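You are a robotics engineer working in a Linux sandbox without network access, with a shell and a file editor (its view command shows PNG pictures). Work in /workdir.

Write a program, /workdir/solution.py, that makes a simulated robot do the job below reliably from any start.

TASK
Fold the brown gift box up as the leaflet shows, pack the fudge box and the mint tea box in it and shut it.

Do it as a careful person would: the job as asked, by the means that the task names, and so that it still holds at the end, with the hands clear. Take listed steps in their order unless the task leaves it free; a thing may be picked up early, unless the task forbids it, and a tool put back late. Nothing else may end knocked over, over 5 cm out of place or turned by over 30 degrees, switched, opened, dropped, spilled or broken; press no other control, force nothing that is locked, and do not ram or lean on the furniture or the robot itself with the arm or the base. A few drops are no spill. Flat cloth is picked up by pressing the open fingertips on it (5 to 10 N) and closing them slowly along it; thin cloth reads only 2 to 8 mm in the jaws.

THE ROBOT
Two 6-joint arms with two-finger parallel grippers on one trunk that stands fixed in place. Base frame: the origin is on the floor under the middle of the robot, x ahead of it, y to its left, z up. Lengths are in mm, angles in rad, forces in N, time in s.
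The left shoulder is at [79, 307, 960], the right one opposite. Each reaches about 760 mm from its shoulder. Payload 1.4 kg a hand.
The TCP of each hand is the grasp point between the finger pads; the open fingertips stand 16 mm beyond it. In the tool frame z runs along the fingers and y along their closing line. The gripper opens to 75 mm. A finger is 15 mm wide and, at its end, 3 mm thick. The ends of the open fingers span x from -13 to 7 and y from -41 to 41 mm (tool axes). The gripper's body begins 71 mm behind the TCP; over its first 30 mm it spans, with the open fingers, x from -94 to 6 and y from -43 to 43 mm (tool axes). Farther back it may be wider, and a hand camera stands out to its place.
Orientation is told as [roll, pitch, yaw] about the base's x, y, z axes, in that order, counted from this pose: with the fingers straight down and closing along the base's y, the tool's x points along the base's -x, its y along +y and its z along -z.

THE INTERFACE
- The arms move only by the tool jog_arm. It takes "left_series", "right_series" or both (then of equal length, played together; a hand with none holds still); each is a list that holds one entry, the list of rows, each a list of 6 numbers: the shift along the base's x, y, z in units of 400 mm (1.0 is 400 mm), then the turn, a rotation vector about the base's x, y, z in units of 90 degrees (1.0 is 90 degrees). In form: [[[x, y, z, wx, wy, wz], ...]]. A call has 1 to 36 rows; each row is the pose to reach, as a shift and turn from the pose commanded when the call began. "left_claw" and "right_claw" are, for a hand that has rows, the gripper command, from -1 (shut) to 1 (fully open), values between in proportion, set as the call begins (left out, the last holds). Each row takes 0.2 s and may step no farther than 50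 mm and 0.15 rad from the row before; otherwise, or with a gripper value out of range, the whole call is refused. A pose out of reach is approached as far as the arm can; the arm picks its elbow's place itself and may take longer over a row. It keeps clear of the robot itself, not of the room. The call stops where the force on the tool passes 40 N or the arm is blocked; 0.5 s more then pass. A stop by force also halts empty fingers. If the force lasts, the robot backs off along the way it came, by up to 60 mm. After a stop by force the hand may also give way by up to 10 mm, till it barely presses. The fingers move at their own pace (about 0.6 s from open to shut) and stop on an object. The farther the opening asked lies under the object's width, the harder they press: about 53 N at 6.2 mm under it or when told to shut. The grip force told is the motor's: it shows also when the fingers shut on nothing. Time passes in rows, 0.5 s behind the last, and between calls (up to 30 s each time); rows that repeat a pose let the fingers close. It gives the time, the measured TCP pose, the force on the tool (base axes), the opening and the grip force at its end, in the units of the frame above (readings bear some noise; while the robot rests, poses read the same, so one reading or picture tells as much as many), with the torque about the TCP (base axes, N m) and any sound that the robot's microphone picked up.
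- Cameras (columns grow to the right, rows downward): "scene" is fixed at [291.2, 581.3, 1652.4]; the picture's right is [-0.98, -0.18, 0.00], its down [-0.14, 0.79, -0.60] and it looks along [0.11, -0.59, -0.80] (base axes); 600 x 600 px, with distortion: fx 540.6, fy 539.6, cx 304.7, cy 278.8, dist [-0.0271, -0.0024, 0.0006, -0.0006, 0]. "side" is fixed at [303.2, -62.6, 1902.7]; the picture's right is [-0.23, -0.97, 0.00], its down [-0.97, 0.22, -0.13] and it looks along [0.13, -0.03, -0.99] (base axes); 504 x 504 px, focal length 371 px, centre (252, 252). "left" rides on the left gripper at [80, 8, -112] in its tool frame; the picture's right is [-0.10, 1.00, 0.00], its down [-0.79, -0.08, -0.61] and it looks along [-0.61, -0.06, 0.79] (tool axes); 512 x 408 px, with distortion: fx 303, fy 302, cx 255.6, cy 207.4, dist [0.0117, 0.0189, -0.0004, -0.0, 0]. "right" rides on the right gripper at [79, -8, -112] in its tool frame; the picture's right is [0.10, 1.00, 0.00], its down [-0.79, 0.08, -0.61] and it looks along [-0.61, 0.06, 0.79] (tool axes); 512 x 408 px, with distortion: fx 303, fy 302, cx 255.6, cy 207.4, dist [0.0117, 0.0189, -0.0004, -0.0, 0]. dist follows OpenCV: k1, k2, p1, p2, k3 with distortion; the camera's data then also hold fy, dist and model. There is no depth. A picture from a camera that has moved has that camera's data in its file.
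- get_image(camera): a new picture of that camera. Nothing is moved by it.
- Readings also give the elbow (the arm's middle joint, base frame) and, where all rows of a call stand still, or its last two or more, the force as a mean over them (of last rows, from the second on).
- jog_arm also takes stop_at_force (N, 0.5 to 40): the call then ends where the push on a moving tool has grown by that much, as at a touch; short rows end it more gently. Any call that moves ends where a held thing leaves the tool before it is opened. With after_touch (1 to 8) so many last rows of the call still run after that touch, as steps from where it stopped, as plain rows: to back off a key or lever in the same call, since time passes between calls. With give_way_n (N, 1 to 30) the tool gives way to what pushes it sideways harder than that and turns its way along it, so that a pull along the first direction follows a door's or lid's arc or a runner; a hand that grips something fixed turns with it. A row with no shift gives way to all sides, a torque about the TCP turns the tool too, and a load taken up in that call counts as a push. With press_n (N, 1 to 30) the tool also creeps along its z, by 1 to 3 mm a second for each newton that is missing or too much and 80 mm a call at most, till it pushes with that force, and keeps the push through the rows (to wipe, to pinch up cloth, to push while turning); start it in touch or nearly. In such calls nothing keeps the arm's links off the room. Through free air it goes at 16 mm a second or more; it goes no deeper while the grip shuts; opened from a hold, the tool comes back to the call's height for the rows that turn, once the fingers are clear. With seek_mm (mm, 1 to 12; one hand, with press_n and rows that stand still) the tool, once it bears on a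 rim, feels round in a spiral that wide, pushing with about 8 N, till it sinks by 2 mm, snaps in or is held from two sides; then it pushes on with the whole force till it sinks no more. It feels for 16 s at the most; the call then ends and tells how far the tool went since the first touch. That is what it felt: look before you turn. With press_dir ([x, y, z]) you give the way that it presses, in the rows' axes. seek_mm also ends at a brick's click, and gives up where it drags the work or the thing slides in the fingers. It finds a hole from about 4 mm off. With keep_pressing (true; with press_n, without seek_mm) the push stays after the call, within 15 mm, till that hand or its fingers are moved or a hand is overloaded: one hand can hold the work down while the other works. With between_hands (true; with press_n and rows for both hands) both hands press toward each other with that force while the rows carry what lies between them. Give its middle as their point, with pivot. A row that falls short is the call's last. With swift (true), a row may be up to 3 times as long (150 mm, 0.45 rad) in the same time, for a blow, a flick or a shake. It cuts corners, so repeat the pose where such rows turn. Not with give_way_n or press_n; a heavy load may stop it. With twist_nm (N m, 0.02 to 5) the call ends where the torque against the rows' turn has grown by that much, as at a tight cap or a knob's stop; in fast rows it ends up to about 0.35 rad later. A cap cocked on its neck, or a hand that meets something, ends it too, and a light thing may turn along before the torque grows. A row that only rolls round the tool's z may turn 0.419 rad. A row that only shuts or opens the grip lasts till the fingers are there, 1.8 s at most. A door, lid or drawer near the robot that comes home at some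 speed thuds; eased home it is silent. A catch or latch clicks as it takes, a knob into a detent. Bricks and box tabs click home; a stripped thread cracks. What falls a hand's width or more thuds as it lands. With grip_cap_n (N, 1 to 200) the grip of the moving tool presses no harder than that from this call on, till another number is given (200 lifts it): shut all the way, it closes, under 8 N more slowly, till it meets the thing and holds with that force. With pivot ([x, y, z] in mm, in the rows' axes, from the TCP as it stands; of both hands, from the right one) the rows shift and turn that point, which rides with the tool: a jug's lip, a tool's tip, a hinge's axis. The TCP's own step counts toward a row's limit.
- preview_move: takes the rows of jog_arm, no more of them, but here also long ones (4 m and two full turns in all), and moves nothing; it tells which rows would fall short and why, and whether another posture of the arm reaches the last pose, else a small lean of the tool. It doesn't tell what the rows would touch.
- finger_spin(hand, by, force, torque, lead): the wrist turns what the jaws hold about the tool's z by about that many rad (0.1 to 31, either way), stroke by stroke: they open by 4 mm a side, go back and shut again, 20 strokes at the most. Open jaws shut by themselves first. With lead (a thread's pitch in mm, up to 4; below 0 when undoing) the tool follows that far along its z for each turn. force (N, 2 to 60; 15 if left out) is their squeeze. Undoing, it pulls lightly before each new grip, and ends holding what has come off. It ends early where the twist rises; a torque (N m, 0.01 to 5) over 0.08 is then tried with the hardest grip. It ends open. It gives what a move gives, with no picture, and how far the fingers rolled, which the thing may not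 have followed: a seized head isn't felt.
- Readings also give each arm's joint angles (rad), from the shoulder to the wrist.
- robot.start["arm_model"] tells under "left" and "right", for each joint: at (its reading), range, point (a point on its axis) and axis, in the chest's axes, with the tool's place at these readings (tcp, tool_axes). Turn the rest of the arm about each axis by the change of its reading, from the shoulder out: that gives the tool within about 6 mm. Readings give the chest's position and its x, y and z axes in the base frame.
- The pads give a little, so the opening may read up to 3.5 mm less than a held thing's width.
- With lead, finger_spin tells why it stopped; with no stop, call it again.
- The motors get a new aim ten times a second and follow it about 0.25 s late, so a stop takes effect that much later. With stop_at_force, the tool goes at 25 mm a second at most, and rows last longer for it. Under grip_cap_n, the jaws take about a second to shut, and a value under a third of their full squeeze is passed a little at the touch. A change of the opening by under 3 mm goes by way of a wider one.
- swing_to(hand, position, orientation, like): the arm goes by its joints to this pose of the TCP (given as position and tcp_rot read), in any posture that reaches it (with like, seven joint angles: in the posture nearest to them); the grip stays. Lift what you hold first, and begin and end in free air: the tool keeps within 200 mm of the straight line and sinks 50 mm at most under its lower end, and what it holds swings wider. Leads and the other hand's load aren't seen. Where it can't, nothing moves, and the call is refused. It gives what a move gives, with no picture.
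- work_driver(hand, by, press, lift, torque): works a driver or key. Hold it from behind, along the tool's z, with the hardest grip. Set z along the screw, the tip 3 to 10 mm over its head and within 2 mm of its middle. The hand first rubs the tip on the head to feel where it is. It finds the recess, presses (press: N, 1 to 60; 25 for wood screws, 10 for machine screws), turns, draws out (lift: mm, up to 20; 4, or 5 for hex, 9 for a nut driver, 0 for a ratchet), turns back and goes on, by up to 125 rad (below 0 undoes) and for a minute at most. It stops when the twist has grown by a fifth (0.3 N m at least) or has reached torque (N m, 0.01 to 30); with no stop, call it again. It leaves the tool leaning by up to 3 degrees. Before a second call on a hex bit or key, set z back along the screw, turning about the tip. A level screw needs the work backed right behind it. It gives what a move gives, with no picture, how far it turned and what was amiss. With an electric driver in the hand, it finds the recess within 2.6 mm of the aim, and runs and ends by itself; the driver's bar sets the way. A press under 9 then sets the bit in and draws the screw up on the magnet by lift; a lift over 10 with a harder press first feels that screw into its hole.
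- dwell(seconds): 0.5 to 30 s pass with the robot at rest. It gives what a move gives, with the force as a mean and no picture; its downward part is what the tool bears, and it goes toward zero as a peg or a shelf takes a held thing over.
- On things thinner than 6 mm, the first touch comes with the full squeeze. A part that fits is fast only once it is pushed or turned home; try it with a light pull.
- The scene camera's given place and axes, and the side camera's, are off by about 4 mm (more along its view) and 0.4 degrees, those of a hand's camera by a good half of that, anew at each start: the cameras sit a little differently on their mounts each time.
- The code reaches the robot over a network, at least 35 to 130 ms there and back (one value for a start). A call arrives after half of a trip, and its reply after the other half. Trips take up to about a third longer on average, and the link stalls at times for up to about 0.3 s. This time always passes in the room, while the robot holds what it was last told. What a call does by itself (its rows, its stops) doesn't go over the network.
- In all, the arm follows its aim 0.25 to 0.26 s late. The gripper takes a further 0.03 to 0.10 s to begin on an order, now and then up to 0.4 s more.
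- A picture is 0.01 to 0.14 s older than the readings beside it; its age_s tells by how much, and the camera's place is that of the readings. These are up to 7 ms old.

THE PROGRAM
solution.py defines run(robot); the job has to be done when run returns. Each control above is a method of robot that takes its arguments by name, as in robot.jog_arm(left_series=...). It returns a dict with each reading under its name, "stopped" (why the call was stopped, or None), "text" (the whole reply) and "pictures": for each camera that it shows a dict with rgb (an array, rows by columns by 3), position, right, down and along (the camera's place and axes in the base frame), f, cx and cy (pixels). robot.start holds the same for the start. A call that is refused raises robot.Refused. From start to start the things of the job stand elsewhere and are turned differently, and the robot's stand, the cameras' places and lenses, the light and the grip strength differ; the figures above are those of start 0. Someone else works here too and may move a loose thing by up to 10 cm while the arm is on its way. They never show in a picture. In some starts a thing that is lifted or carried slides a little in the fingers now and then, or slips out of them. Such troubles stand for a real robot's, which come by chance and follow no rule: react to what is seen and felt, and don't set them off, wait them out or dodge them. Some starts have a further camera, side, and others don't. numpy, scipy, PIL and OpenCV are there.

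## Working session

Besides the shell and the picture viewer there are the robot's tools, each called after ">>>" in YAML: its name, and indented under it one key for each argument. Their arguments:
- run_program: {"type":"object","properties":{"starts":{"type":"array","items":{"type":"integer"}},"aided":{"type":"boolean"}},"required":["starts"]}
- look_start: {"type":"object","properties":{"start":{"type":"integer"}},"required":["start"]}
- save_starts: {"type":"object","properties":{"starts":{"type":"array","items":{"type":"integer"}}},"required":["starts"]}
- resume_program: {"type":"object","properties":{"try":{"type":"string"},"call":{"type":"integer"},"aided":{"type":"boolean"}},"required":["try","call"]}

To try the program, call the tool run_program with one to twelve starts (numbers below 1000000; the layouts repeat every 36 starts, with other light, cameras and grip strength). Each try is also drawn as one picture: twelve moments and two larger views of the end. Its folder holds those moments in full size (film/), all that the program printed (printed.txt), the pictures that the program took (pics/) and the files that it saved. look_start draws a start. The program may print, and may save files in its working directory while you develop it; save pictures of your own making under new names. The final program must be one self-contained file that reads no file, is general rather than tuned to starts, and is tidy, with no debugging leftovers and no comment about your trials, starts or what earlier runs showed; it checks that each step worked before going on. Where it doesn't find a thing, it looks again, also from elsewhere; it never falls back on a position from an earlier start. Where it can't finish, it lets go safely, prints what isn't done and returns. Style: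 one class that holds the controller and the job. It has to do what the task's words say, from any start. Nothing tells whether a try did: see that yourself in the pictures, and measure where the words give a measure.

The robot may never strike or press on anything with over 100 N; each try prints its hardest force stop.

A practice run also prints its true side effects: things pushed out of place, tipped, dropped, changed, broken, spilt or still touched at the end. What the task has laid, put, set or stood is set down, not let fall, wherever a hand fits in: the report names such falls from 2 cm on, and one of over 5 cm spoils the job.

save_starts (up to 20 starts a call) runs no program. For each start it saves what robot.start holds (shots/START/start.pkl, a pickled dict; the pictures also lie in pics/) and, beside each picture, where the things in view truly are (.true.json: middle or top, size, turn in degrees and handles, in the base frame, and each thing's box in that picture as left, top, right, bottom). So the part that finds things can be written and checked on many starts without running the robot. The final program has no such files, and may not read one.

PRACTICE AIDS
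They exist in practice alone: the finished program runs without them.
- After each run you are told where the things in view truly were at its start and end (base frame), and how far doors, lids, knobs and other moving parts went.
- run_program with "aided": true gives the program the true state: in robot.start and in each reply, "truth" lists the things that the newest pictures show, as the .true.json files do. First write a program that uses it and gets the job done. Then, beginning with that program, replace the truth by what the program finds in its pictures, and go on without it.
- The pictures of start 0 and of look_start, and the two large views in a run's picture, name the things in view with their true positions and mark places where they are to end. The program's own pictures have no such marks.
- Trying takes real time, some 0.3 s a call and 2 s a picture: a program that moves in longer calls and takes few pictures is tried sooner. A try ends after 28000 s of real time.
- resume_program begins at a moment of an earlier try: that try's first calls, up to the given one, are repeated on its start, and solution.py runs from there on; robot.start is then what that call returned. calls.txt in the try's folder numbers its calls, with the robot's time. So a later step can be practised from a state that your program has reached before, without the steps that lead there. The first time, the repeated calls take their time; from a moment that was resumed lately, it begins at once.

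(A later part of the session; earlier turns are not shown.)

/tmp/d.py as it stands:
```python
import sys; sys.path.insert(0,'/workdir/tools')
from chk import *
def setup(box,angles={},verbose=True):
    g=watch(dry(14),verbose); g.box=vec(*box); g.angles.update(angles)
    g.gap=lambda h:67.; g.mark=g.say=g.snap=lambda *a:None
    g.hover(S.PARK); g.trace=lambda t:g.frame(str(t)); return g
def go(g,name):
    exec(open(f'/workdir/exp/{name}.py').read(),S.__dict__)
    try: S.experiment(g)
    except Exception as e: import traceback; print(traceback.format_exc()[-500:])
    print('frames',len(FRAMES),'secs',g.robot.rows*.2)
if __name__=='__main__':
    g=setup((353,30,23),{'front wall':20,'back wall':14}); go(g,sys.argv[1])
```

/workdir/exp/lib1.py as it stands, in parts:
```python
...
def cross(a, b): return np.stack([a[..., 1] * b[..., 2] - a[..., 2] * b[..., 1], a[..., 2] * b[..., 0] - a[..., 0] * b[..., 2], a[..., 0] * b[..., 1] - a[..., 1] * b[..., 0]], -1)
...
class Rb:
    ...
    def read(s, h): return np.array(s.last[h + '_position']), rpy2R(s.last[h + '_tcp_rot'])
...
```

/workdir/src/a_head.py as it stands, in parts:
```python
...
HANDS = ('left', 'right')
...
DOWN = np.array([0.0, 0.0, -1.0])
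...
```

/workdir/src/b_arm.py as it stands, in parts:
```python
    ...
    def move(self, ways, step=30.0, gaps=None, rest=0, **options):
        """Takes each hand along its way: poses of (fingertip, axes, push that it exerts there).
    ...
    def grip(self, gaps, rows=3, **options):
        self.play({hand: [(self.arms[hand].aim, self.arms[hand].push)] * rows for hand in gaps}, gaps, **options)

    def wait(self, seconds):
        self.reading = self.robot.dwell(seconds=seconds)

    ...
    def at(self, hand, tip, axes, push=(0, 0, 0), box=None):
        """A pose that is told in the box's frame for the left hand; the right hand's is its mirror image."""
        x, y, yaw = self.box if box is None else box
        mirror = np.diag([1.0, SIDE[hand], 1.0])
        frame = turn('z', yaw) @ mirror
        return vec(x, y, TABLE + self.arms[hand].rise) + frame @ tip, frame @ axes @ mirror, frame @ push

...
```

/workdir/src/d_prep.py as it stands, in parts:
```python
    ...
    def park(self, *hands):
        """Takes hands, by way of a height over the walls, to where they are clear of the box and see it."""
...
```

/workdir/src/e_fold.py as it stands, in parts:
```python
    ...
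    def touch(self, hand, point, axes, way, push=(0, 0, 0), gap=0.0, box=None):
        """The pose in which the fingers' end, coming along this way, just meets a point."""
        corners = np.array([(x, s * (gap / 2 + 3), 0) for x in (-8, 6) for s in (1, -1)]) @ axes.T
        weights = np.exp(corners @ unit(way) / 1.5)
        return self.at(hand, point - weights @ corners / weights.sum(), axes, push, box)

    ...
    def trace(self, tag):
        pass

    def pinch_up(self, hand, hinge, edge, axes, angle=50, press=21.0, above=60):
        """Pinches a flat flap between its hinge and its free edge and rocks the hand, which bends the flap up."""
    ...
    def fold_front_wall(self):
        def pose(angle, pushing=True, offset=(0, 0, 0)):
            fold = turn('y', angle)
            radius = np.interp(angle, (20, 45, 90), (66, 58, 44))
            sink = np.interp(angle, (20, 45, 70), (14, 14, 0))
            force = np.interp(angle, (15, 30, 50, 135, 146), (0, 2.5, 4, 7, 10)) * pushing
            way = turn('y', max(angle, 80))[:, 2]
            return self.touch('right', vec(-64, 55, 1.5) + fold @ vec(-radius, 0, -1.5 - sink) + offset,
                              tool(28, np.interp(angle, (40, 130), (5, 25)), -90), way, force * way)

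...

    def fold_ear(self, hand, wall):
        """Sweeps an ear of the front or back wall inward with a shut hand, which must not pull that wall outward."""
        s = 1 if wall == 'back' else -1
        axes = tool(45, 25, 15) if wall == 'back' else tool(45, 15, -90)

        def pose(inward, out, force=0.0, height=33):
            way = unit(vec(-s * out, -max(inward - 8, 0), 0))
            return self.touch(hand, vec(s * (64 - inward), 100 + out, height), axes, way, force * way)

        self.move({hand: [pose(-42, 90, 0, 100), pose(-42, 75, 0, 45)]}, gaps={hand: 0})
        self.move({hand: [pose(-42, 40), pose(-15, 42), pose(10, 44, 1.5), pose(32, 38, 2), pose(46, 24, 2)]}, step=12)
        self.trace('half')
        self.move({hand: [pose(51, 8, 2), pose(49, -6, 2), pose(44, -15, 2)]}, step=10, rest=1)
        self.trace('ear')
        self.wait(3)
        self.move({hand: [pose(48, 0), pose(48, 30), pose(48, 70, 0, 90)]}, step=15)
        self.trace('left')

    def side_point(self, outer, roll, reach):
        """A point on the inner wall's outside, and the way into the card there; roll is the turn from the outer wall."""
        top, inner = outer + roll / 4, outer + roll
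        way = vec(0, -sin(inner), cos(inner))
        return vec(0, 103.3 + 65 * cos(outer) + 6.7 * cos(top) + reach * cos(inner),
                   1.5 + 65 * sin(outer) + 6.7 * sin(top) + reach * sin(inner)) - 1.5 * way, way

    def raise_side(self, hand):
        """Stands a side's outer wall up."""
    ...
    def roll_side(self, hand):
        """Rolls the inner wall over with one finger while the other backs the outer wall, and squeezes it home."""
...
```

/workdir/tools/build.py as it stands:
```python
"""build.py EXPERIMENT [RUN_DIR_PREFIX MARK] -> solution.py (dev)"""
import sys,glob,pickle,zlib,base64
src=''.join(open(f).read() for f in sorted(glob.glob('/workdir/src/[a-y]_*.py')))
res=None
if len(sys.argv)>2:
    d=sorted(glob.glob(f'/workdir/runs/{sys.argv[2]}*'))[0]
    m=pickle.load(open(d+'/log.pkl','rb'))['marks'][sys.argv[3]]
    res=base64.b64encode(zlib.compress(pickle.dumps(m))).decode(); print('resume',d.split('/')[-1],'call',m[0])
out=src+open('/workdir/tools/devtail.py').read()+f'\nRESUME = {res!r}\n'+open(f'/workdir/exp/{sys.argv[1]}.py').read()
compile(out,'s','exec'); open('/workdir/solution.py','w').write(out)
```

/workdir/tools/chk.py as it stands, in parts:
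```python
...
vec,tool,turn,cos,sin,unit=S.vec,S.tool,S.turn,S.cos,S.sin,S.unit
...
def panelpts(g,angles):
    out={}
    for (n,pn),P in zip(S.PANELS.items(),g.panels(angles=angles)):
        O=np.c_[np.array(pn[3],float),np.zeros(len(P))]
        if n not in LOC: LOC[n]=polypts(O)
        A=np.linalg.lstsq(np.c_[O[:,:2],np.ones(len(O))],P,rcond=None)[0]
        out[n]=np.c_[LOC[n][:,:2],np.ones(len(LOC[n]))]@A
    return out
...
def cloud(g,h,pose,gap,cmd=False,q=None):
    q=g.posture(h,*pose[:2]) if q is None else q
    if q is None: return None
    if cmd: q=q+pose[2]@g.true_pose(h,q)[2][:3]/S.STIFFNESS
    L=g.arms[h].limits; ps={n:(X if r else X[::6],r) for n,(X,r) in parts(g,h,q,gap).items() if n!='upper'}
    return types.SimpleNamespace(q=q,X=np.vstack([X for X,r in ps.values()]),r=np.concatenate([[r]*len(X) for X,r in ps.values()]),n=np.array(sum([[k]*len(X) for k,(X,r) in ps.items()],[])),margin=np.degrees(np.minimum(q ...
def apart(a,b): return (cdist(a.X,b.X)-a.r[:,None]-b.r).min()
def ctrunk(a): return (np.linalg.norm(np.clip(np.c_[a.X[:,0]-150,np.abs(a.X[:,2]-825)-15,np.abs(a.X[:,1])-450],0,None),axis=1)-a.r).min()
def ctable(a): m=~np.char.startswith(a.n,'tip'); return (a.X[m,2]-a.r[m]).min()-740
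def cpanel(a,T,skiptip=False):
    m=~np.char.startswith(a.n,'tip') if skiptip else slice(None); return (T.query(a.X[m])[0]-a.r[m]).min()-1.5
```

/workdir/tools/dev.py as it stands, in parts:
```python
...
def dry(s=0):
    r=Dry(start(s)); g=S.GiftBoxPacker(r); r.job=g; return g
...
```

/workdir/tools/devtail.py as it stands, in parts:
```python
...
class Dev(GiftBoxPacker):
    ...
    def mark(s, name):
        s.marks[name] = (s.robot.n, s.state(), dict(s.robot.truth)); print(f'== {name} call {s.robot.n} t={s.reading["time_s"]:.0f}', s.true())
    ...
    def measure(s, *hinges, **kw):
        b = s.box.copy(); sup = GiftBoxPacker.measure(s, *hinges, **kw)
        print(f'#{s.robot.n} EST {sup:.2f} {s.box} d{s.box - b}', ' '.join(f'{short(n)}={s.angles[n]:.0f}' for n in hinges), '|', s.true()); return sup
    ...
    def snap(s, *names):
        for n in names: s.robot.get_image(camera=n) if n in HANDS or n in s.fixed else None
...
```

```bash
cd /workdir && ls runs | tail -5; ls runs/036_start14 runs/036_start14/film; cat runs/036_start14/printed.txt | cut -c1-220; ls start0 start0/pics; cat start0/pics/000_scene.true.json 2>/dev/null | head -c 3000
```

```text
032_start14
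033_start14
034_start14
035_start14
036_start14
runs/036_start14:
calls.txt
film
film.png
log.pkl
pics
printed.txt
solution.py

runs/036_start14/film:
00_133s.png
01_151s.png
02_169s.png
03_182s.png
04_206s.png
05_224s.png
06_266s.png
07_283s.png
08_317s.png
09_342s.png
10_363s.png
11_377s.png
#119 EST 0.86 [353.7  33.9  22.3] d[1.7 1.8 0.1] bawa=13 Lbaea=6 | bawa=14 frwa=86 Lbaea=5 Lfrea=-12 Rfrea=-12 box[354, 30, 741]22/0
#120 felt 1.4 L[119 170  22] e[0 2 1] a1 F[-2  1  7] g43.9 | bawa=14 frwa=86 Lbaea=5 Lfrea=-12 Rfrea=-12 box[354, 30, 741]22/0
#121 14 L[ 95 134  24] e[-6  4 -4] a1 F[ 4  0 -2] g44.3 | bawa=14 frwa=86 Lbaea=5 Lfrea=-12 Rfrea=-12 box[354, 30, 741]22/0
#122 35 L[ 85 139  25] e[-10   0  -6] a3 F[ 0 -2 -1] g2.1 | bawa=33 frwa=86 Lbaea=7 Lfrea=-12 Rfrea=-12 box[352, 30, 741]25/0
#124 95 L[ 48 141  40] e[-12   1  -3] a4 F[0 1 0] g2.1 | bawa=88 frwa=85 Lbaea=-4 Lfrea=-12 Louwa=3 Rfrea=-12 box[375, -10, 750]19/4
#125 125 L[ 38 139  37] e[-5 -1 -1] a2 F[-1 -1  2] g2.1 R[-64 261 189] e[-2  0 -1] a0 F[-1 -1 -2] g0.0 | bawa=121 frwa=85 Lbaea=-5 Lfrea=-12 Louwa=3 Rfrea=-12 box[398, -44, 749]5/4
#126 160 L[ 24 123  52] e[ -6 -14  22] a6 F[-1  3  8] g2.3 R[-64 261 189] e[-2  1 -1] a0 F[ 0  1 -1] g0.0 | bawa=144 frwa=85 Lbaea=-14 Lfrea=-12 Louwa=3 Rbaea=-12 Rfrea=-12 box[386, -55, 756]-1/13
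#130 75 L[ 67 195  46] e[ 1 -5  3] a2 F[ 0  1 -1] g41.9 | bawa=83 frwa=85 Lbaea=-2 Lfrea=-12 Rbaea=-19 Rfrea=-12 box[398, 2, 741]5/0
#135 EST 0.68 [400.6   6.4   4.4] d[10.6  6.4  4.4]  | bawa=83 frwa=85 Lbaea=-2 Lfrea=-12 Rbaea=-19 Rfrea=-12 box[398, 2, 741]5/0
== back call 135 t=205 bawa=83 frwa=85 Lbaea=-2 Lfrea=-12 Rbaea=-19 Rfrea=-12 box[398, 2, 741]5/0
#141 EST 0.65 [401.5   5.4   4.1] d[ 0.9 -1.  -0.3]  | bawa=83 frwa=85 Lbaea=-2 Lfrea=-12 Rbaea=-19 Rfrea=-12 box[398, 2, 741]5/0
#143 pinched L[ -5 209   3] e[-5  2  1] a1 F[-3  1 25] g68.1 R[-48 350 187] e[-1  2 -3] a1 F[-2 -2  0] g0.0 | bawa=83 frwa=85 Lbaea=-2 Lfrea=-12 Rbaea=-19 Rfrea=-12 box[398, 5, 742]5/0
#144 rocked L[ -6 194  30] e[-6  2  3] a2 F[-2  3 27] g63.1 R[-47 350 188] e[-1  2 -2] a1 F[-2 -2 -2] g0.0 | bawa=83 frwa=85 Lbaea=-2 Lfrea=-12 Linwa=49 Lwato=3 Rbaea=-19 Rfrea=-12 box[398, 4, 742]5/0
#150 half L[  9 125  29] e[-13  -3  -3] a3 F[ 3  1 -3] g0.1 | bawa=89 frwa=85 Lbaea=76 Lfrea=-12 Linwa=20 Rbaea=-8 Rfrea=-12 box[399, 7, 741]5/0
#151 ear L[20 84 36] e[-1 -3  4] a1 F[-2  2  0] g0.1 | bawa=80 frwa=85 Lbaea=118 Lfrea=-12 Linwa=20 Rbaea=-8 Rfrea=-12 box[399, 7, 741]5/0
#153 left L[ 25 174  92] e[3 0 2] a1 F[ 0 -1 -2] g0.1 | bawa=80 frwa=85 Lbaea=67 Lfrea=-12 Linwa=20 Rbaea=-8 Rfrea=-12 box[399, 7, 741]5/0
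#155 half L[-34 131  21] e[-14   2  -6] a3 F[-5  3  1] g0.1 | bawa=78 frwa=95 Lbaea=66 Lfrea=22 Linwa=20 Rbaea=-8 Rfrea=-12 box[412, 7, 741]-3/0
#156 ear L[-38  92  19] e[-21   1  -9] a4 F[-2  3  2] g0.1 | bawa=78 frwa=100 Lbaea=66 Lfrea=5 Linwa=20 Rbaea=-8 Rfrea=-12 box[416, 7, 741]-4/0
#158 left L[-13 176  88] e[5 1 4] a2 F[-1 -1 -1] g0.1 | bawa=77 frwa=86 Lbaea=66 Lfrea=6 Linwa=20 Rbaea=-8 Rfrea=-12 box[420, 8, 741]-7/0
#165 EST 0.58 [422.4   9.8  -7.4] d[ 20.8   4.4 -11.5]  | bawa=77 frwa=86 Lbaea=66 Lfrea=6 Linwa=20 Rbaea=-8 Rfrea=-12 box[419, 8, 741]-7/0
#167 pinched L[-86 335 187] e[ 0  2 -3] a1 F[-3 -1 -1] g0.1 R[ -5 207   4] e[-5  1  2] a1 F[-2  1 25] g67.9 | bawa=77 frwa=86 Lbaea=66 Lfrea=6 Linwa=20 Rbaea=-8 Rfrea=-12 box[419, 5, 742]-7/0
#168 rocked L[-86 335 187] e[ 0  3 -3] a1 F[-1 -1  0] g0.1 R[ -7 194  31] e[-7  2  3] a2 F[-3  3 27] g63.0 | bawa=77 frwa=86 Lbaea=66 Lfrea=6 Linwa=20 Rbaea=-8 Rfrea=-12 Rinwa=49 Rwato=4 box[419, 6, 742]-7/0
#174 half R[  8 124  28] e[-15  -4  -4] a3 F[ 2  0 -1] g0.0 | bawa=88 frwa=86 Lbaea=66 Lfrea=6 Linwa=20 Rbaea=74 Rfrea=-12 Rinwa=19 box[420, 4, 741]-7/0
#175 ear R[19 83 34] e[-3 -5  3] a1 F[-2  1  1] g0.0 | bawa=78 frwa=86 Lbaea=66 Lfrea=6 Linwa=20 Rbaea=116 Rfrea=-12 Rinwa=19 box[420, 4, 741]-7/0
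#177 left R[ 25 173  93] e[4 0 3] a1 F[ 0  0 -2] g0.0 | bawa=78 frwa=86 Lbaea=66 Lfrea=6 Linwa=20 Rbaea=66 Rfrea=-12 Rinwa=19 box[420, 4, 741]-7/0
#179 half R[-26 128  24] e[-6 -2 -3] a1 F[-3  3  0] g0.0 | bawa=78 frwa=92 Lbaea=66 Lfrea=6 Linwa=20 Rbaea=66 Rfrea=60 Rinwa=19 box[426, 4, 741]-3/0
#180 ear R[-23  87  29] e[-5 -4  1] a2 F[-1  2  1] g0.0 | bawa=78 frwa=85 Lbaea=66 Lfrea=6 Linwa=20 Rbaea=66 Rfrea=128 Rinwa=19 box[426, 4, 741]-3/0
#182 left R[-14 173  89] e[ 5 -2  5] a2 F[-1 -1 -1] g0.0 | bawa=78 frwa=84 Lbaea=66 Lfrea=6 Linwa=20 Rbaea=66 Rfrea=72 Rinwa=19 box[426, 4, 741]-3/0
== ears call 182 t=317 bawa=78 frwa=84 Lbaea=66 Lfrea=6 Linwa=20 Rbaea=66 Rfrea=72 Rinwa=19 box[426, 4, 741]-3/0
#187 EST 0.54 [427.9   8.3  -4.3] d[ 5.6 -1.5  3.1] Rinwa=19 | bawa=78 frwa=84 Lbaea=66 Lfrea=6 Linwa=20 Rbaea=66 Rfrea=72 Rinwa=19 box[426, 4, 741]-3/0
#188 felt 0.2 R[  3 260   3] e[-1  2  0] a1 F[-1  1  8] g0.0 | bawa=78 frwa=84 Lbaea=66 Lfrea=6 Linwa=20 Rbaea=66 Rfrea=72 Rinwa=19 box[426, 4, 741]-3/0
#190 lifted R[  4 136 108] e[ 1 -2  3] a1 F[-1  0  0] g0.0 | bawa=70 frwa=77 Lbaea=66 Lfrea=6 Linwa=20 Rbaea=76 Rfrea=80 Rinwa=36 Rouwa=58 Rwato=8 box[426, 4, 741]-4/0
#191 deep R[ -9 177  15] e[-4  0 -2] a1 F[0 1 1] g0.0 | bawa=70 frwa=77 Lbaea=66 Lfrea=6 Linwa=20 Rbaea=66 Rfrea=72 Rinwa=21 Rouwa=26 box[426, 4, 741]-4/0
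#192 up R[  1 100  75] e[-4  2  0] a1 F[-2  5  4] g0.0 | bawa=69 frwa=75 Lbaea=66 Lfrea=6 Linwa=20 Rbaea=106 Rfrea=113 Rinwa=21 Rouwa=96 Rwato=3 box[426, 4, 741]-4/0
#194 rests R[  5 181  90] e[ 6 -3  6] a2 F[ 0  0 -1] g0.0 | bawa=67 frwa=70 Lbaea=66 Lfrea=6 Linwa=20 Rbaea=68 Rfrea=72 Rinwa=21 Rouwa=48 box[426, 4, 741]-4/0
== raised call 194 t=345 bawa=67 frwa=70 Lbaea=66 Lfrea=6 Linwa=20 Rbaea=68 Rfrea=72 Rinwa=21 Rouwa=48 box[426, 4, 741]-4/0
#198 EST 0.40 [431.3   6.5  -3.8] d[ 3.4 -1.8  0.5] Rouwa=44 Rinwa=27 | bawa=67 frwa=70 Lbaea=66 Lfrea=6 Linwa=20 Rbaea=68 Rfrea=72 Rinwa=21 Rouwa=48 box[426, 4, 741]-4/0
#200 roll 60 R[-2 94 79] e[-2  2  0] a0 F[-3  3  2] g74.6 | bawa=67 frwa=71 Lbaea=66 Lfrea=6 Linwa=19 Rbaea=102 Rfrea=104 Rinwa=44 Rouwa=95 Rwato=13 box[426, 4, 741]-4/0
#201 roll 90 R[ 1 81 66] e[ 1 -2  6] a1 F[-3  2  2] g65.5 | bawa=67 frwa=71 Lbaea=66 Lfrea=6 Linwa=19 Rbaea=106 Rfrea=108 Rinwa=60 Rouwa=96 Rwato=20 box[426, 4, 741]-4/0
#202 roll 120 R[ 4 76 64] e[ 4 -8 18] a3 F[-4  3  8] g49.6 | bawa=68 frwa=71 Lbaea=66 Lfrea=6 Linwa=19 Rbaea=105 Rfrea=107 Rinwa=78 Rouwa=96 Rwato=18 box[426, 4, 741]-3/0
#203 roll 150 R[ 4 82 65] e[ 4 -8 33] a3 F[-7  8 17] g38.6 | bawa=67 frwa=70 Lbaea=66 Lfrea=6 Linwa=19 Rbaea=94 Rfrea=96 Rinwa=98 Rouwa=92 Rwato=6 box[426, 4, 741]-3/0
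#204 roll 170 R[ 4 86 65] e[  4 -11  40] a4 F[-7  7 20] g34.5 | bawa=68 frwa=70 Lbaea=66 Lfrea=6 Linwa=19 Rbaea=90 Rfrea=92 Rinwa=103 Rouwa=90 Rwato=3 box[426, 4, 741]-3/0
#205 shut R[ 3 88 65] e[  3 -12  36] a4 F[-7  4 19] g33.3 | bawa=68 frwa=70 Lbaea=66 Lfrea=6 Linwa=19 Rbaea=90 Rfrea=91 Rinwa=104 Rouwa=90 Rwato=3 box[426, 4, 741]-3/0
#206 rock 0 8 R[ 4 88 65] e[  4 -12  37] a4 F[-7  4 27] g32.0 | bawa=68 frwa=70 Lbaea=66 Lfrea=6 Linwa=19 Rbaea=90 Rfrea=91 Rinwa=105 Rouwa=90 Rwato=3 box[426, 4, 741]-3/0
#207 rock -6 8 R[ 5 87 65] e[  5 -10  37] a5 F[-7  8 26] g32.1 | bawa=69 frwa=70 Lbaea=66 Lfrea=6 Linwa=19 Rbaea=92 Rfrea=92 Rinwa=104 Rouwa=91 Rwato=5 box[426, 4, 741]-3/0
#208 rock 8 8 R[ 4 95 65] e[ 4 -8 36] a3 F[-9  5 27] g19.9 | bawa=69 frwa=70 Lbaea=66 Lfrea=6 Linwa=19 Rbaea=90 Rfrea=90 Rinwa=107 Rouwa=90 Rwato=2 box[426, 4, 741]-3/0
#209 rock 0 16 L[ 0 46 10] e[6 3 3] a1 F[-2  1 18] g0.1 R[ 3 95 64] e[ 3 -5 36] a3 F[-7  8 34] g19.2 | bawa=69 frwa=71 Lbaea=66 Lfrea=6 Linwa=19 Rbaea=91 Rfrea=91 Rinwa=106 Rouwa=91 Rwato=5 box[426, 4, 741]-3/0
#211 open R[ 9 89 65] e[  9 -11  37] a3 F[-5  4 16] g30.5 | bawa=70 frwa=71 Lbaea=66 Lfrea=6 Linwa=19 Rbaea=93 Rfrea=93 Rinwa=99 Rouwa=91 Rwato=11 box[426, 4, 741]-3/0
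#212 free R[  6  95 112] e[ 6 -5  4] a2 F[ 0 -1  0] g30.5 | bawa=70 frwa=71 Lbaea=66 Lfrea=6 Linwa=19 Rbaea=78 Rfrea=78 Rinwa=67 Rouwa=62 Rwato=7 box[426, 4, 741]-3/0
== side call 216 t=377 bawa=70 frwa=71 Lbaea=66 Lfrea=6 Linwa=19 Rbaea=71 Rfrea=72 Rinwa=59 Rouwa=49 Rwato=6 box[426, 4, 741]-3/0
start0:
pics

start0/pics:
000_left.json
000_left.png
000_right.json
000_right.png
000_scene.json
000_scene.png
000_side.json
000_side.png
```

View /workdir/start0/pics/000_scene.png

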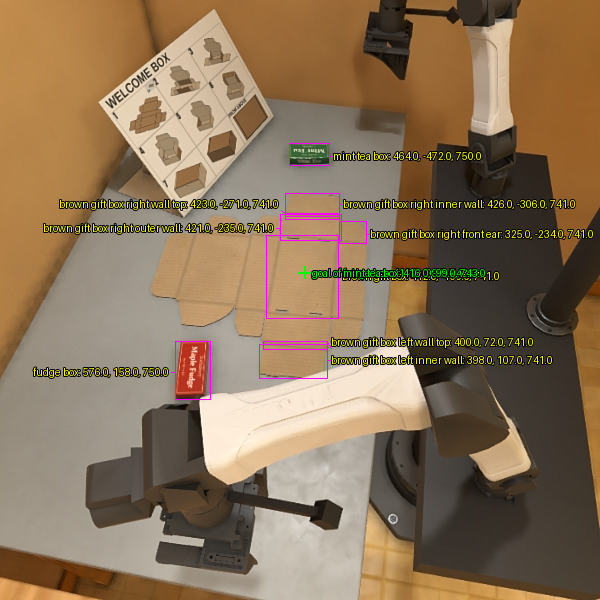

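```bash
cd /workdir && cat tools/dev.py | head -80; cat > /tmp/s1.py <<'E'
import sys; sys.path.insert(0,'/workdir/tools')
from chk import *
import itertools
g=dry(14); g.box=vec(395,0,0)
base={'front wall':88,'back wall':82,'left inner wall':20,'right inner wall':20}
hold=cloud(g,'right',g.at('right',(-64,45,35),tool(33,0,-90)),3)
print('holder',hold.margin,ctrunk(hold),ctable(hold))
for wall,s in (('back',1),('front',-1)):
  for phi in (-25,0,30,60,90,120,155):
    ang=dict(base); ang[f'left {wall} ear']=phi
    if wall=='front': ang['left back ear']=90
    pp=panelpts(g,ang); own=pp.pop(f'left {wall} ear'); T=cKDTree(np.vstack(list(pp.values()))); To=cKDTree(own)
    th=ang[wall+' wall']; e,h=44,22
    d=vec(-s*sin(phi)*sin(th),cos(phi),sin(phi)*cos(th)); up=vec(s*cos(th),0,sin(th)); way=np.cross(d,up)*(-s)
    pt=vec(s*64,100,1.5)+e*d+h*up-1.5*way
    res=[]
    for o,a,y in itertools.product((15,25,35,45,55),(-15,0,12,25,35),(-105,-90,-60,-30,0,20)):
        c=cloud(g,'left',g.touch('left',pt,tool(o,a,y),way),0)
        if c is None: continue
        m=~np.char.startswith(c.n,'tip')
        res.append((min(cpanel(c,T),ctable(c),ctrunk(c)-25,apart(c,hold)-20,c.margin*1.5-5,3*cpanel(c,To,True)+8),o,a,y,cpanel(c,T),cpanel(c,To,True)))
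    res.sort(reverse=True); print(wall,phi,way.round(1),' '.join(f'({o},{a},{y}):{v:.0f}/{w:.0f}' for v,o,a,y,p,w in res[:9]))
E
python3 /tmp/s1.py
```

```text
"""offline helpers: load the class from src, fake robots"""
import sys,glob,pickle,types,numpy as np,cv2
sys.path.insert(0,'/workdir/tools')
from common import truth,boxpose,start
np.set_printoptions(suppress=True,precision=1,linewidth=200)
def source(): return ''.join(open(f).read() for f in sorted(glob.glob('/workdir/src/[a-y]_*.py')))
S=types.ModuleType('sol'); exec(compile(source(),'sol','exec'),S.__dict__)
class Still:
    def __init__(s,st): s.start=st
    def get_image(s,camera): return {'pictures':{camera:s.start['pictures'][camera]}}
def sheet(ims,cols,w=None,path='/workdir/v/a.png'):
    w=w or ims[0].shape[1]; h=int(w*ims[0].shape[0]/ims[0].shape[1])
    ims=[cv2.resize(i if i.ndim==3 else cv2.cvtColor(i,cv2.COLOR_GRAY2BGR),(w,h),interpolation=cv2.INTER_AREA) for i in ims]
    while len(ims)%cols: ims.append(ims[0]*0)
    cv2.imwrite(path,np.vstack([np.hstack(ims[i:i+cols]) for i in range(0,len(ims),cols)]))
def cardim(v,rgb):
    im=rgb[...,::-1].astype(float)*.6; im[...,2]+=np.clip(v.card,0,1)*90; im[...,0]+=np.clip(-v.card,0,1)*90; im[~v.clear]+=(0,60,0)
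    return im.clip(0,255).astype(np.uint8)
class Dry:
    """a robot that goes exactly where the program aims"""
    def __init__(s,st): s.start=st; s.job=None; s.rows=0
    def jog_arm(s,**kw):
        g=s.job; r=dict(g.reading); r['stopped']=None; r['text']=''; s.rows+=len(kw['left_series'][0])+2.5
        for h in S.HANDS:
            q=np.zeros(7); q[S.JOINTS]=g.arms[h].aim+g.arms[h].lag; r[h+'_joint angles']=q
            if h+'_claw' in kw: r[h+'_finger_gap']=(kw[h+'_claw']+1)*37.5
        return r
    def dwell(s,seconds): s.rows+=seconds*5; return s.job.reading
def dry(s=0):
    r=Dry(start(s)); g=S.GiftBoxPacker(r); r.job=g; return g
def rundir(p): return sorted(glob.glob(f'/workdir/runs/{p}*'))[0]
def loadlog(p):
    d=rundir(p); L=pickle.load(open(d+'/log.pkl','rb'))
    fs=sorted((f for f in glob.glob(d+'/pics/*.png') if '/000_' not in f),key=lambda f:int(f.split('/')[-1].split('_')[0]))
    ent=[e for e in L['log'] if e[1]=='get_image']; fs=fs[len(fs)-len(ent):]
    for e,f in zip(ent,fs):
        assert e[2]['camera'] in f.split('/')[-1]; e[3]['file']=f
    return L
def withrgb(e):
    rep=dict(e[3]); n=e[2]['camera']; rep['pictures']={n:dict(rep['pictures'][n],rgb=cv2.imread(rep['file'])[...,::-1].copy())}; return rep
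class Replay:
    def __init__(s,p):
        s.L=loadlog(p); s.i=0; s.start=start(int(rundir(p).split('start')[-1].split('_')[0])); s.rgb={}
    def __getattr__(s,name):
        def call(**kw):
            e=s.L['log'][s.i]; s.i+=1; assert e[1]==name,(e[1],name)
            if name!='get_image': return e[3]
            rep=withrgb(e); s.rgb[kw['camera']]=rep['pictures'][kw['camera']]['rgb']; return rep
        return call
def revive(state,rep=None):
    g=S.GiftBoxPacker.__new__(S.GiftBoxPacker); g.__dict__.update(pickle.loads(state))
    if rep: g.robot=types.SimpleNamespace(get_image=lambda camera:rep)
    return g
def viewof(e):
    rep=withrgb(e); g=revive(e[4],rep); v=g.look(e[2]['camera']); v.rgb=rep['pictures'][v.name]['rgb']; v.n=e[0]; return g,v
def overlay(g,v,polys,im=None,col=(255,255,0)):
    im=v.rgb[...,::-1].copy() if im is None else im
    for P in polys:
        q,d=g.project(v,P)
        if d.min()>10: cv2.polylines(im,[np.round(q*8).astype(np.int32)],True,col,1,cv2.LINE_AA,3)
    return im
holder 50.34470932213657 137.1894382316175 45.74016062783028
back -25 [-0.9  0.4  0.1] (45,35,20):16/3 (45,35,0):14/2 (45,35,-105):12/6 (35,35,20):12/1 (55,25,-105):10/5 (55,12,20):9/0 (55,35,-105):9/8 (45,12,0):9/0 (55,0,0):8/0
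back 0 [-1.  -0.   0.1] (25,35,-105):16/3 (35,35,-105):15/3 (35,35,-90):14/3 (25,35,-90):14/2 (35,25,0):13/2 (45,35,-105):13/3 (45,35,-90):13/3 (45,25,0):12/1 (15,35,-90):11/1
back 30 [-0.9 -0.5  0.1] (55,-15,-30):18/5 (45,-15,0):17/5 (55,-15,0):17/6 (45,-15,20):16/6 (45,0,20):16/3 (55,0,0):15/2 (55,0,20):13/4 (55,25,0):11/1 (55,0,-30):11/1
back 60 [-0.5 -0.9  0.1] (45,12,20):20/4 (55,0,0):20/8 (55,12,0):20/6 (45,0,20):19/6 (55,-15,0):18/10 (55,25,0):16/3 (45,12,0):16/3 (55,25,-30):14/2 (35,12,20):14/2
back 90 [-0. -1.  0.] (45,35,0):22/6 (45,25,20):22/8 (45,35,20):21/6 (55,35,0):21/8 (55,25,0):21/9 (35,25,20):20/5 (35,35,20):20/4 (45,35,-30):19/7 (55,35,-30):18/8
back 120 [ 0.5 -0.9 -0.1] (45,35,20):19/11 (15,35,0):17/3 (35,25,-105):16/3 (35,25,-60):16/3 (35,25,-90):16/3 (25,35,-30):15/2 (25,35,0):15/7 (55,35,20):15/13 (45,12,-105):15/5
back 155 [ 0.9 -0.4 -0.1] (45,25,-105):15/10 (35,25,-105):15/9 (35,35,-105):15/10 (55,35,20):14/8 (35,25,-90):13/6 (45,25,-90):12/8 (45,35,-105):11/12 (45,35,-90):10/10 (35,35,-90):10/8
front -25 [0.9 0.4 0. ] (15,35,-90):14/2 (15,35,-105):13/3 (55,-15,-60):11/1 (25,35,-90):11/1 (15,35,-60):10/3 (55,0,0):10/1 (25,35,-105):10/1 (55,-15,-30):10/1 (25,35,-60):10/1
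front 0 [ 1. -0.  0.] (15,35,-105):17/5 (15,35,-90):16/6 (25,25,-90):16/3 (15,25,-90):16/3 (35,25,-90):15/3 (15,25,-105):14/2 (25,35,-90):14/6 (25,25,-105):14/2 (35,25,-105):13/2
front 30 [ 0.9 -0.5  0. ] (45,25,20):16/4 (45,35,20):14/7 (25,25,-105):14/3 (35,25,20):14/2 (25,35,-105):14/5 (35,35,20):13/5 (55,25,0):13/3 (45,25,0):13/2 (25,35,20):13/4
front 60 [ 0.5 -0.9  0. ] (35,0,20):19/4 (25,12,20):18/4 (35,12,20):18/6 (45,12,20):17/9 (15,25,20):17/3 (25,25,20):17/5 (55,0,0):17/4 (35,25,20):17/8 (45,25,20):16/10
front 90 [ 0. -1.  0.] (35,25,20):18/5 (35,35,20):17/4 (35,35,0):17/3 (45,35,0):17/6 (45,25,20):17/7 (45,35,20):17/6 (55,35,0):17/8 (45,25,0):16/7 (45,12,20):16/8
front 120 [-0.5 -0.9 -0. ] (45,25,20):16/3 (55,25,0):15/4 (55,25,-30):14/3 (45,25,0):14/2 (55,12,-60):12/7 (45,12,-60):12/3 (55,35,20):12/2 (55,25,20):11/5 (35,25,20):10/1
front 155 [-0.9 -0.4 -0. ] (55,0,-60):8/1 (45,0,-60):7/1 (35,0,-60):7/-0 (55,12,0):6/1 (15,12,0):6/-1 (35,12,0):6/-1 (45,0,-90):5/-1 (25,12,-30):5/-0 (25,12,0):5/-1
```

```bash
cd /workdir && python3 - <<'E'
import re
p='src/e_fold.py'; s=open(p).read()
a=s.index('    def fold_ear(self'); b=s.index('    def side_point(')
s=s[:a]+'''    def hold_front_wall(self, hand):
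        """Grips the front wall from above, which keeps it upright and the box in its place."""
        axes = tool(33, 0, -90)

        def pose(back, press=0.0):
            return self.at(hand, vec(-65, 45, 35) - axes[:, 2] * back, axes, press * DOWN)

        self.move({hand: [pose(110), pose(55)]}, gaps={hand: 56})
        self.move({hand: pose(0)}, step=15)
        self.grip({hand: 0}, rows=4)
        self.move({hand: pose(0, 11)})
        self.trace('held')

    def fold_ear(self, hand, wall):
        """Sweeps an ear of the front or back wall far inward with a shut hand, so that it stays square to its wall."""
        s = 1 if wall == 'back' else -1

        def pose(angle, pushing=True, lift=0.0):
            axes = tool(40, 30, -95) if wall == 'back' else tool(*np.transpose(
                [np.interp(angle, (0, 90, 150), row) for row in ((28, 40, 42), (20, 12, -5), (-90, -85, -75))]))
            way = vec(-s * cos(angle), -sin(angle), 0)
            point = vec(s * (65 - 44 * sin(angle)), 100 + 44 * cos(angle), 24) - 1.5 * way - lift * axes[:, 2]
            return self.touch(hand, point, axes, way, pushing * np.interp(angle, (0, 150), (0, 2.2)) * way)

        self.move({hand: [pose(-50, False, 110), pose(-50, False, 50)]}, gaps={hand: 0})
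        self.move({hand: [pose(angle) for angle in (-50, -25, 0, 25, 50, 75)]}, step=12)
        self.trace('half')
        self.move({hand: [pose(angle) for angle in (95, 115, 135, 152)]}, step=10, rest=1)
        self.trace('ear')
        self.wait(5)
        self.move({hand: [pose(angle, False) for angle in (125, 95, 65)] + [pose(65, False, 80)]}, step=15)
        self.angles[f'{hand} {wall} ear'] = 90
        self.trace('left')

'''+s[b:]
open(p,'w').write(s)
E
cat > exp/i1.py <<'E'
def experiment(g):
    for hand in HANDS:
        g.move({hand: g.at(hand, (0, 205, 90), tool(0, 25, 0))})
        g.pinch_up(hand, (0, 175), (0, 238), tool(0, 25, 0), 48)
        g.angles[hand + ' inner wall'] = 20
        g.park(hand)
    g.measure()
    g.hold_front_wall('left')
    g.mark('held')
    for wall in ('back', 'front'):
        g.fold_ear('right', wall)
    g.mark('ears')
    g.raise_side('right')
    g.mark('raised')
    g.roll_side('right')
    g.snap('left', 'right', 'scene')
    g.mark('side')
E
cat > /tmp/d2.py <<'E'
import sys; sys.path.insert(0,'/tmp')
from d import *
g=setup((398,2,4),{'front wall':86,'back wall':83}); go(g,sys.argv[1])
E
python3 /tmp/d2.py i1
```

```text
call 1 hover<setup : joint 7 r4
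call 18 grip<hold_front_wall : l.f+/frwa, l.f-/frwa
call 19 hold_front_wall<experiment : l.f+/frwa, l.f-/frwa
call 20 fold_ear<experiment : l.f+/frwa, l.f-/frwa
call 21 fold_ear<experiment : r.f-/Rliwi, l.f+/frwa, l.f-/frwa, r.f+/Rbaea, r.f+/Rliwi, r.body/Rliwi, r.f-/li, r.f-/Rbaea
call 22 fold_ear<experiment : l.f+/frwa, l.f-/frwa
call 23 fold_ear<experiment : l.f+/frwa, l.f-/frwa
call 24 fold_ear<experiment : l.f+/frwa, l.f-/frwa
call 25 fold_ear<experiment : l.f+/frwa, l.f-/frwa, r.f-/Rfrea, r.f+/Rfrea
call 26 fold_ear<experiment : l.f+/frwa, l.f-/frwa, r.j5/Rliwi
call 27 fold_ear<experiment : l.f+/frwa, l.f-/frwa
call 28 raise_side<experiment : l.f+/frwa, l.f-/frwa
call 29 feel_table<raise_side : l.f+/frwa, l.f-/frwa
call 30 raise_side<experiment : l.f+/frwa, l.f-/frwa, r.f+/Rinwa, r.f-/Rinwa
call 31 raise_side<experiment : r.f+/Rinwa, r.f-/Rinwa, l.f+/frwa, l.f-/frwa
call 32 raise_side<experiment : l.f+/frwa, l.f-/frwa
call 33 raise_side<experiment : l.f+/frwa, l.f-/frwa
call 34 raise_side<experiment : l.f+/frwa, l.f-/frwa
call 35 roll_side<experiment : l.f+/frwa, l.f-/frwa
call 36 roll_side<experiment : l.f+/frwa, l.f-/frwa, r.f+/Rinwa, r.f-/Rinwa, r.body/Rinwa
call 37 roll_side<experiment : r.f-/Rinwa, r.body/Rinwa, l.f+/frwa, l.f-/frwa
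call 38 roll_side<experiment : r.f-/Rinwa, r.body/Rinwa, l.f+/frwa, l.f-/frwa
call 39 roll_side<experiment : r.f-/Rfrea, l.f+/frwa, l.f-/frwa
call 40 roll_side<experiment : r.f-/Rfrea, r.f-/Rbaea, l.f+/frwa, l.f-/frwa
call 41 roll_side<experiment : r.f+/Rfrea, r.f+/Rbaea, r.f-/Rfrea, r.f-/Rbaea, l.f+/frwa, l.f-/frwa
call 42 roll_side<experiment : r.f+/Rfrea, r.f+/Rbaea, r.f-/Rfrea, r.f-/Rbaea, l.f+/frwa, l.f-/frwa
call 43 roll_side<experiment : r.f+/Rfrea, r.f+/Rbaea, r.f-/Rfrea, r.f-/Rbaea, l.f+/frwa, l.f-/frwa
call 44 roll_side<experiment : r.f+/Rfrea, r.f+/Rbaea, r.f-/Rfrea, r.f-/Rbaea, l.f+/frwa, l.f-/frwa, r.body/Rinwa
call 45 roll_side<experiment : r.f+/Rfrea, r.f+/Rbaea, r.body/Rinwa, l.f+/frwa, l.f-/frwa, r.f-/Rfrea, r.f-/Rbaea
call 46 roll_side<experiment : r.f+/Rfrea, r.f+/Rbaea, r.f-/Rfrea, r.f-/Rbaea, l.f+/frwa, l.f-/frwa
call 48 lift<roll_side : l.f+/frwa, l.f-/frwa
frames 28 secs 124.4
```

```bash
cd /workdir && cat > /tmp/s2.py <<'E'
import sys; sys.path.insert(0,'/workdir/tools')
from chk import *
import itertools
g=dry(14); g.box=vec(395,0,0)
base={'front wall':90,'back wall':82,'left inner wall':20,'right inner wall':20,'left back ear':-15}
hold=cloud(g,'right',g.at('right',(-64,45,35),tool(33,0,-90)),3)
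wall,s='back',1
PH=(-45,-20,0,30,60,90,120,140,155); Ts={}
for phi in PH:
    ang=dict(base); ang[f'left {wall} ear']=max(phi,-15)
    pp=panelpts(g,ang); own=pp.pop(f'left {wall} ear'); Ts[phi]=cKDTree(np.vstack(list(pp.values()))),cKDTree(own)
for o,a,y in itertools.product((45,50,55),(20,27,35),(5,20,35)):
    out=[]
    for phi in PH:
        T,To=Ts[phi]
        way=vec(-s*cos(phi),-sin(phi),0); pt=vec(s*(67-44*sin(phi)),100+44*cos(phi),24)-1.5*way
        c=cloud(g,'left',g.touch('left',pt,tool(o,a,y),way),0)
        out.append('  --- ' if c is None else f'{min(cpanel(c,T),ctable(c),ctrunk(c)-25,apart(c,hold)-20):3.0f}/{cpanel(c,To,True):2.0f}/{c.margin:2.0f}')
    print((o,a,y),' '.join(out))
E
python3 /tmp/s2.py
```

```text
(45, 20, 5)  12/ 0/49  26/-0/48  19/-0/48  17/-1/48  16/ 2/50  14/ 8/48  -0/ 9/48  -1/ 5/50  -1/ 1/53
(45, 20, 20)  14/ 0/48  26/-0/47  19/ 0/47  18/-0/48  17/ 3/49  16/ 8/48   7/11/48  -1/ 6/50  -0/ 1/52
(45, 20, 35)  21/-1/48  23/ 0/47  20/ 0/47  17/-1/47  11/ 4/48  11/ 8/46  14/10/47   6/ 8/48   0/ 4/48
(45, 27, 5)  14/-0/52  26/ 0/51  19/ 1/51  17/-0/46  16/ 1/42  16/ 7/41   3/11/41  -0/ 8/43  -1/ 4/46
(45, 27, 20)  16/-1/52  26/ 1/51  19/ 1/50  18/-0/46  17/ 1/41  16/ 7/40  14/11/41   1/ 9/43   1/ 5/45
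(45, 27, 35)  17/-1/51  19/ 0/50  19/-1/50  14/-0/45  10/ 2/40  13/ 8/39  14/11/40  16/10/42   6/ 6/43
(45, 35, 5)  15/-1/52  17/-0/48  16/-0/44  17/-0/38  16/-0/34  16/ 6/33  14/12/35   5/10/37  -1/ 7/40
(45, 35, 20)  21/-1/51  21/-1/47  19/-1/43  18/ 0/38  16/-0/34  16/ 6/33  15/11/35  13/11/36   5/ 8/39
(45, 35, 35)  15/ 0/49  14/-0/46  14/-0/43  12/ 0/37  11/ 1/33  12/ 7/32   8/11/34  11/13/36  16/ 9/37
(50, 20, 5)  21/-1/44  21/-0/43  19/-0/43  17/ 0/43  16/ 3/44  16/ 9/47   1/10/47  -1/ 6/49  -1/ 1/51
(50, 20, 20)  23/ 0/43  21/ 0/42  19/-0/42  16/-1/42  13/ 4/44  15/ 9/46  14/12/47   2/ 7/49  -1/ 2/50
(50, 20, 35)  19/-1/43  15/ 0/42  14/ 0/42  10/-1/42   3/ 5/43   2/10/45   2/12/47  10/ 9/46   1/ 4/45
(50, 27, 5)  22/-0/47  18/ 1/46  16/ 1/46  16/ 0/46  16/ 2/42  16/ 8/40   9/12/40  -1/ 8/42  -1/ 5/45
(50, 27, 20)  21/-0/47  17/ 1/46  16/ 0/45  15/ 0/46  14/ 2/41  16/ 9/40  16/12/40  10/ 9/42   1/ 5/45
(50, 27, 35)  13/-1/47  10/-0/45  11/-1/45   7/ 0/45   1/ 4/40   3/ 9/39   2/12/40  10/11/41  11/ 6/40
(50, 35, 5)  20/-0/50  16/-0/47  14/-1/43  14/-1/38  16/-0/34  16/ 7/33  14/12/33   8/11/33  -1/ 8/35
(50, 35, 20)  16/-1/48  13/-1/47  12/-1/43  12/-1/38  13/ 1/34  16/ 7/32  16/12/31  15/12/31   7/ 8/33
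(50, 35, 35)   6/-0/45   6/-0/45   6/ 1/43   5/-1/37   2/ 2/32   2/ 8/29   2/12/28   8/13/29  12/ 9/30
(55, 20, 5)  17/-0/39  13/ 0/38  11/-0/38  10/ 1/38  15/ 4/39  16/10/42   5/11/44   1/ 7/46  -1/ 2/46
(55, 20, 20)  17/-0/38  14/-0/37  12/-0/37   8/-0/38   4/ 5/39   6/10/41  10/13/44   7/ 7/45   1/ 2/46
(55, 20, 35)  12/-0/38   8/ 1/37   7/ 1/37   2/-1/37  -1/ 6/38  -0/11/41  -1/13/43  -0/ 9/43   2/ 4/42
(55, 27, 5)  15/-0/43  11/ 1/42   9/ 2/41   9/ 1/42  13/ 3/41  16/ 9/40  13/13/40   2/ 9/40  -1/ 5/42
(55, 27, 20)  13/-1/42  10/ 1/41   9/ 0/41   7/ 1/41   4/ 3/41   6/10/39  10/13/39  16/10/39   8/ 5/40
(55, 27, 35)   5/-1/42   3/ 0/41   3/ 1/40  -0/-0/41  -0/ 5/41  -1/10/39  -0/13/37  -0/11/37   2/ 7/37
(55, 35, 5)  13/-0/45   9/-1/43   7/-1/41   7/-1/36  12/ 1/31  16/ 8/27  12/13/26   5/12/26   2/ 8/28
(55, 35, 20)   8/-1/43   5/-1/42   4/ 0/39   4/-1/34   4/ 2/29   6/ 9/25  10/13/24  12/12/24  12/ 8/26
(55, 35, 35)  -0/-1/40  -1/ 0/39   1/ 1/37  -0/-1/32  -1/ 3/26  -0/ 9/22  -1/13/21  -0/14/22   2/ 9/23
```

```bash
cd /workdir && python3 - <<'E'
p='src/e_fold.py'; s=open(p).read()
a=s.index("            axes = tool(40, 30, -95) if wall"); b=s.index("            way = vec(-s * cos(angle), -sin(angle), 0)")
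s=s[:a]+'''            axes = tool(*(np.interp(angle, (0, 90, 150), row) for row in leans))
'''+s[b:]
s=s.replace('''        s = 1 if wall == 'back' else -1

        def pose(angle, pushing=True, lift''','''        s = 1 if wall == 'back' else -1
        leans = ((45, 45, 45), (30, 33, 35), (20, 20, 34)) if s > 0 else ((28, 40, 42), (20, 12, -5), (-90, -85, -75))

        def pose(angle, pushing=True, lift''')
s=s.replace('''        self.move({hand: [pose(-50, False, 110), pose(-50, False, 50)]}, gaps={hand: 0})
''','''        self.move({hand: [pose(-50, False, (0, 70, 90)), pose(-50, False, (0, 45, 25))]}, gaps={hand: 0})
''').replace("def pose(angle, pushing=True, lift=0.0):","def pose(angle, pushing=True, offset=(0, 0, 0)):").replace("- 1.5 * way - lift * axes[:, 2]","- 1.5 * way + offset").replace("[pose(65, False, 80)]","[pose(65, False, (0, 50, 70))]")
open(p,'w').write(s)
E
python3 /tmp/d2.py i1 | sed 's/l.f[+-]\/frwa,\? \?//g' | grep -v ': *$' | head -12; python3 tools/build.py i1 036 back
```

```text
call 1 hover<setup : joint 7 r4
call 21 fold_ear<experiment : r.f+/Rbaea, r.f-/Rbaea
call 25 fold_ear<experiment : r.f-/Rfrea, r.f+/Rfrea
call 26 fold_ear<experiment : r.j5/Rliwi
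call 30 raise_side<experiment : r.f+/Rinwa, r.f-/Rinwa
call 31 raise_side<experiment : r.f+/Rinwa, r.f-/Rinwa, 
call 36 roll_side<experiment : r.f+/Rinwa, r.f-/Rinwa, r.body/Rinwa
call 37 roll_side<experiment : r.f-/Rinwa, r.body/Rinwa, 
call 38 roll_side<experiment : r.f-/Rinwa, r.body/Rinwa, 
call 39 roll_side<experiment : r.f-/Rfrea, 
call 40 roll_side<experiment : r.f-/Rfrea, r.f-/Rbaea, 
call 41 roll_side<experiment : r.f+/Rfrea, r.f+/Rbaea, r.f-/Rfrea, r.f-/Rbaea, 
resume 036_start14 call 135
```

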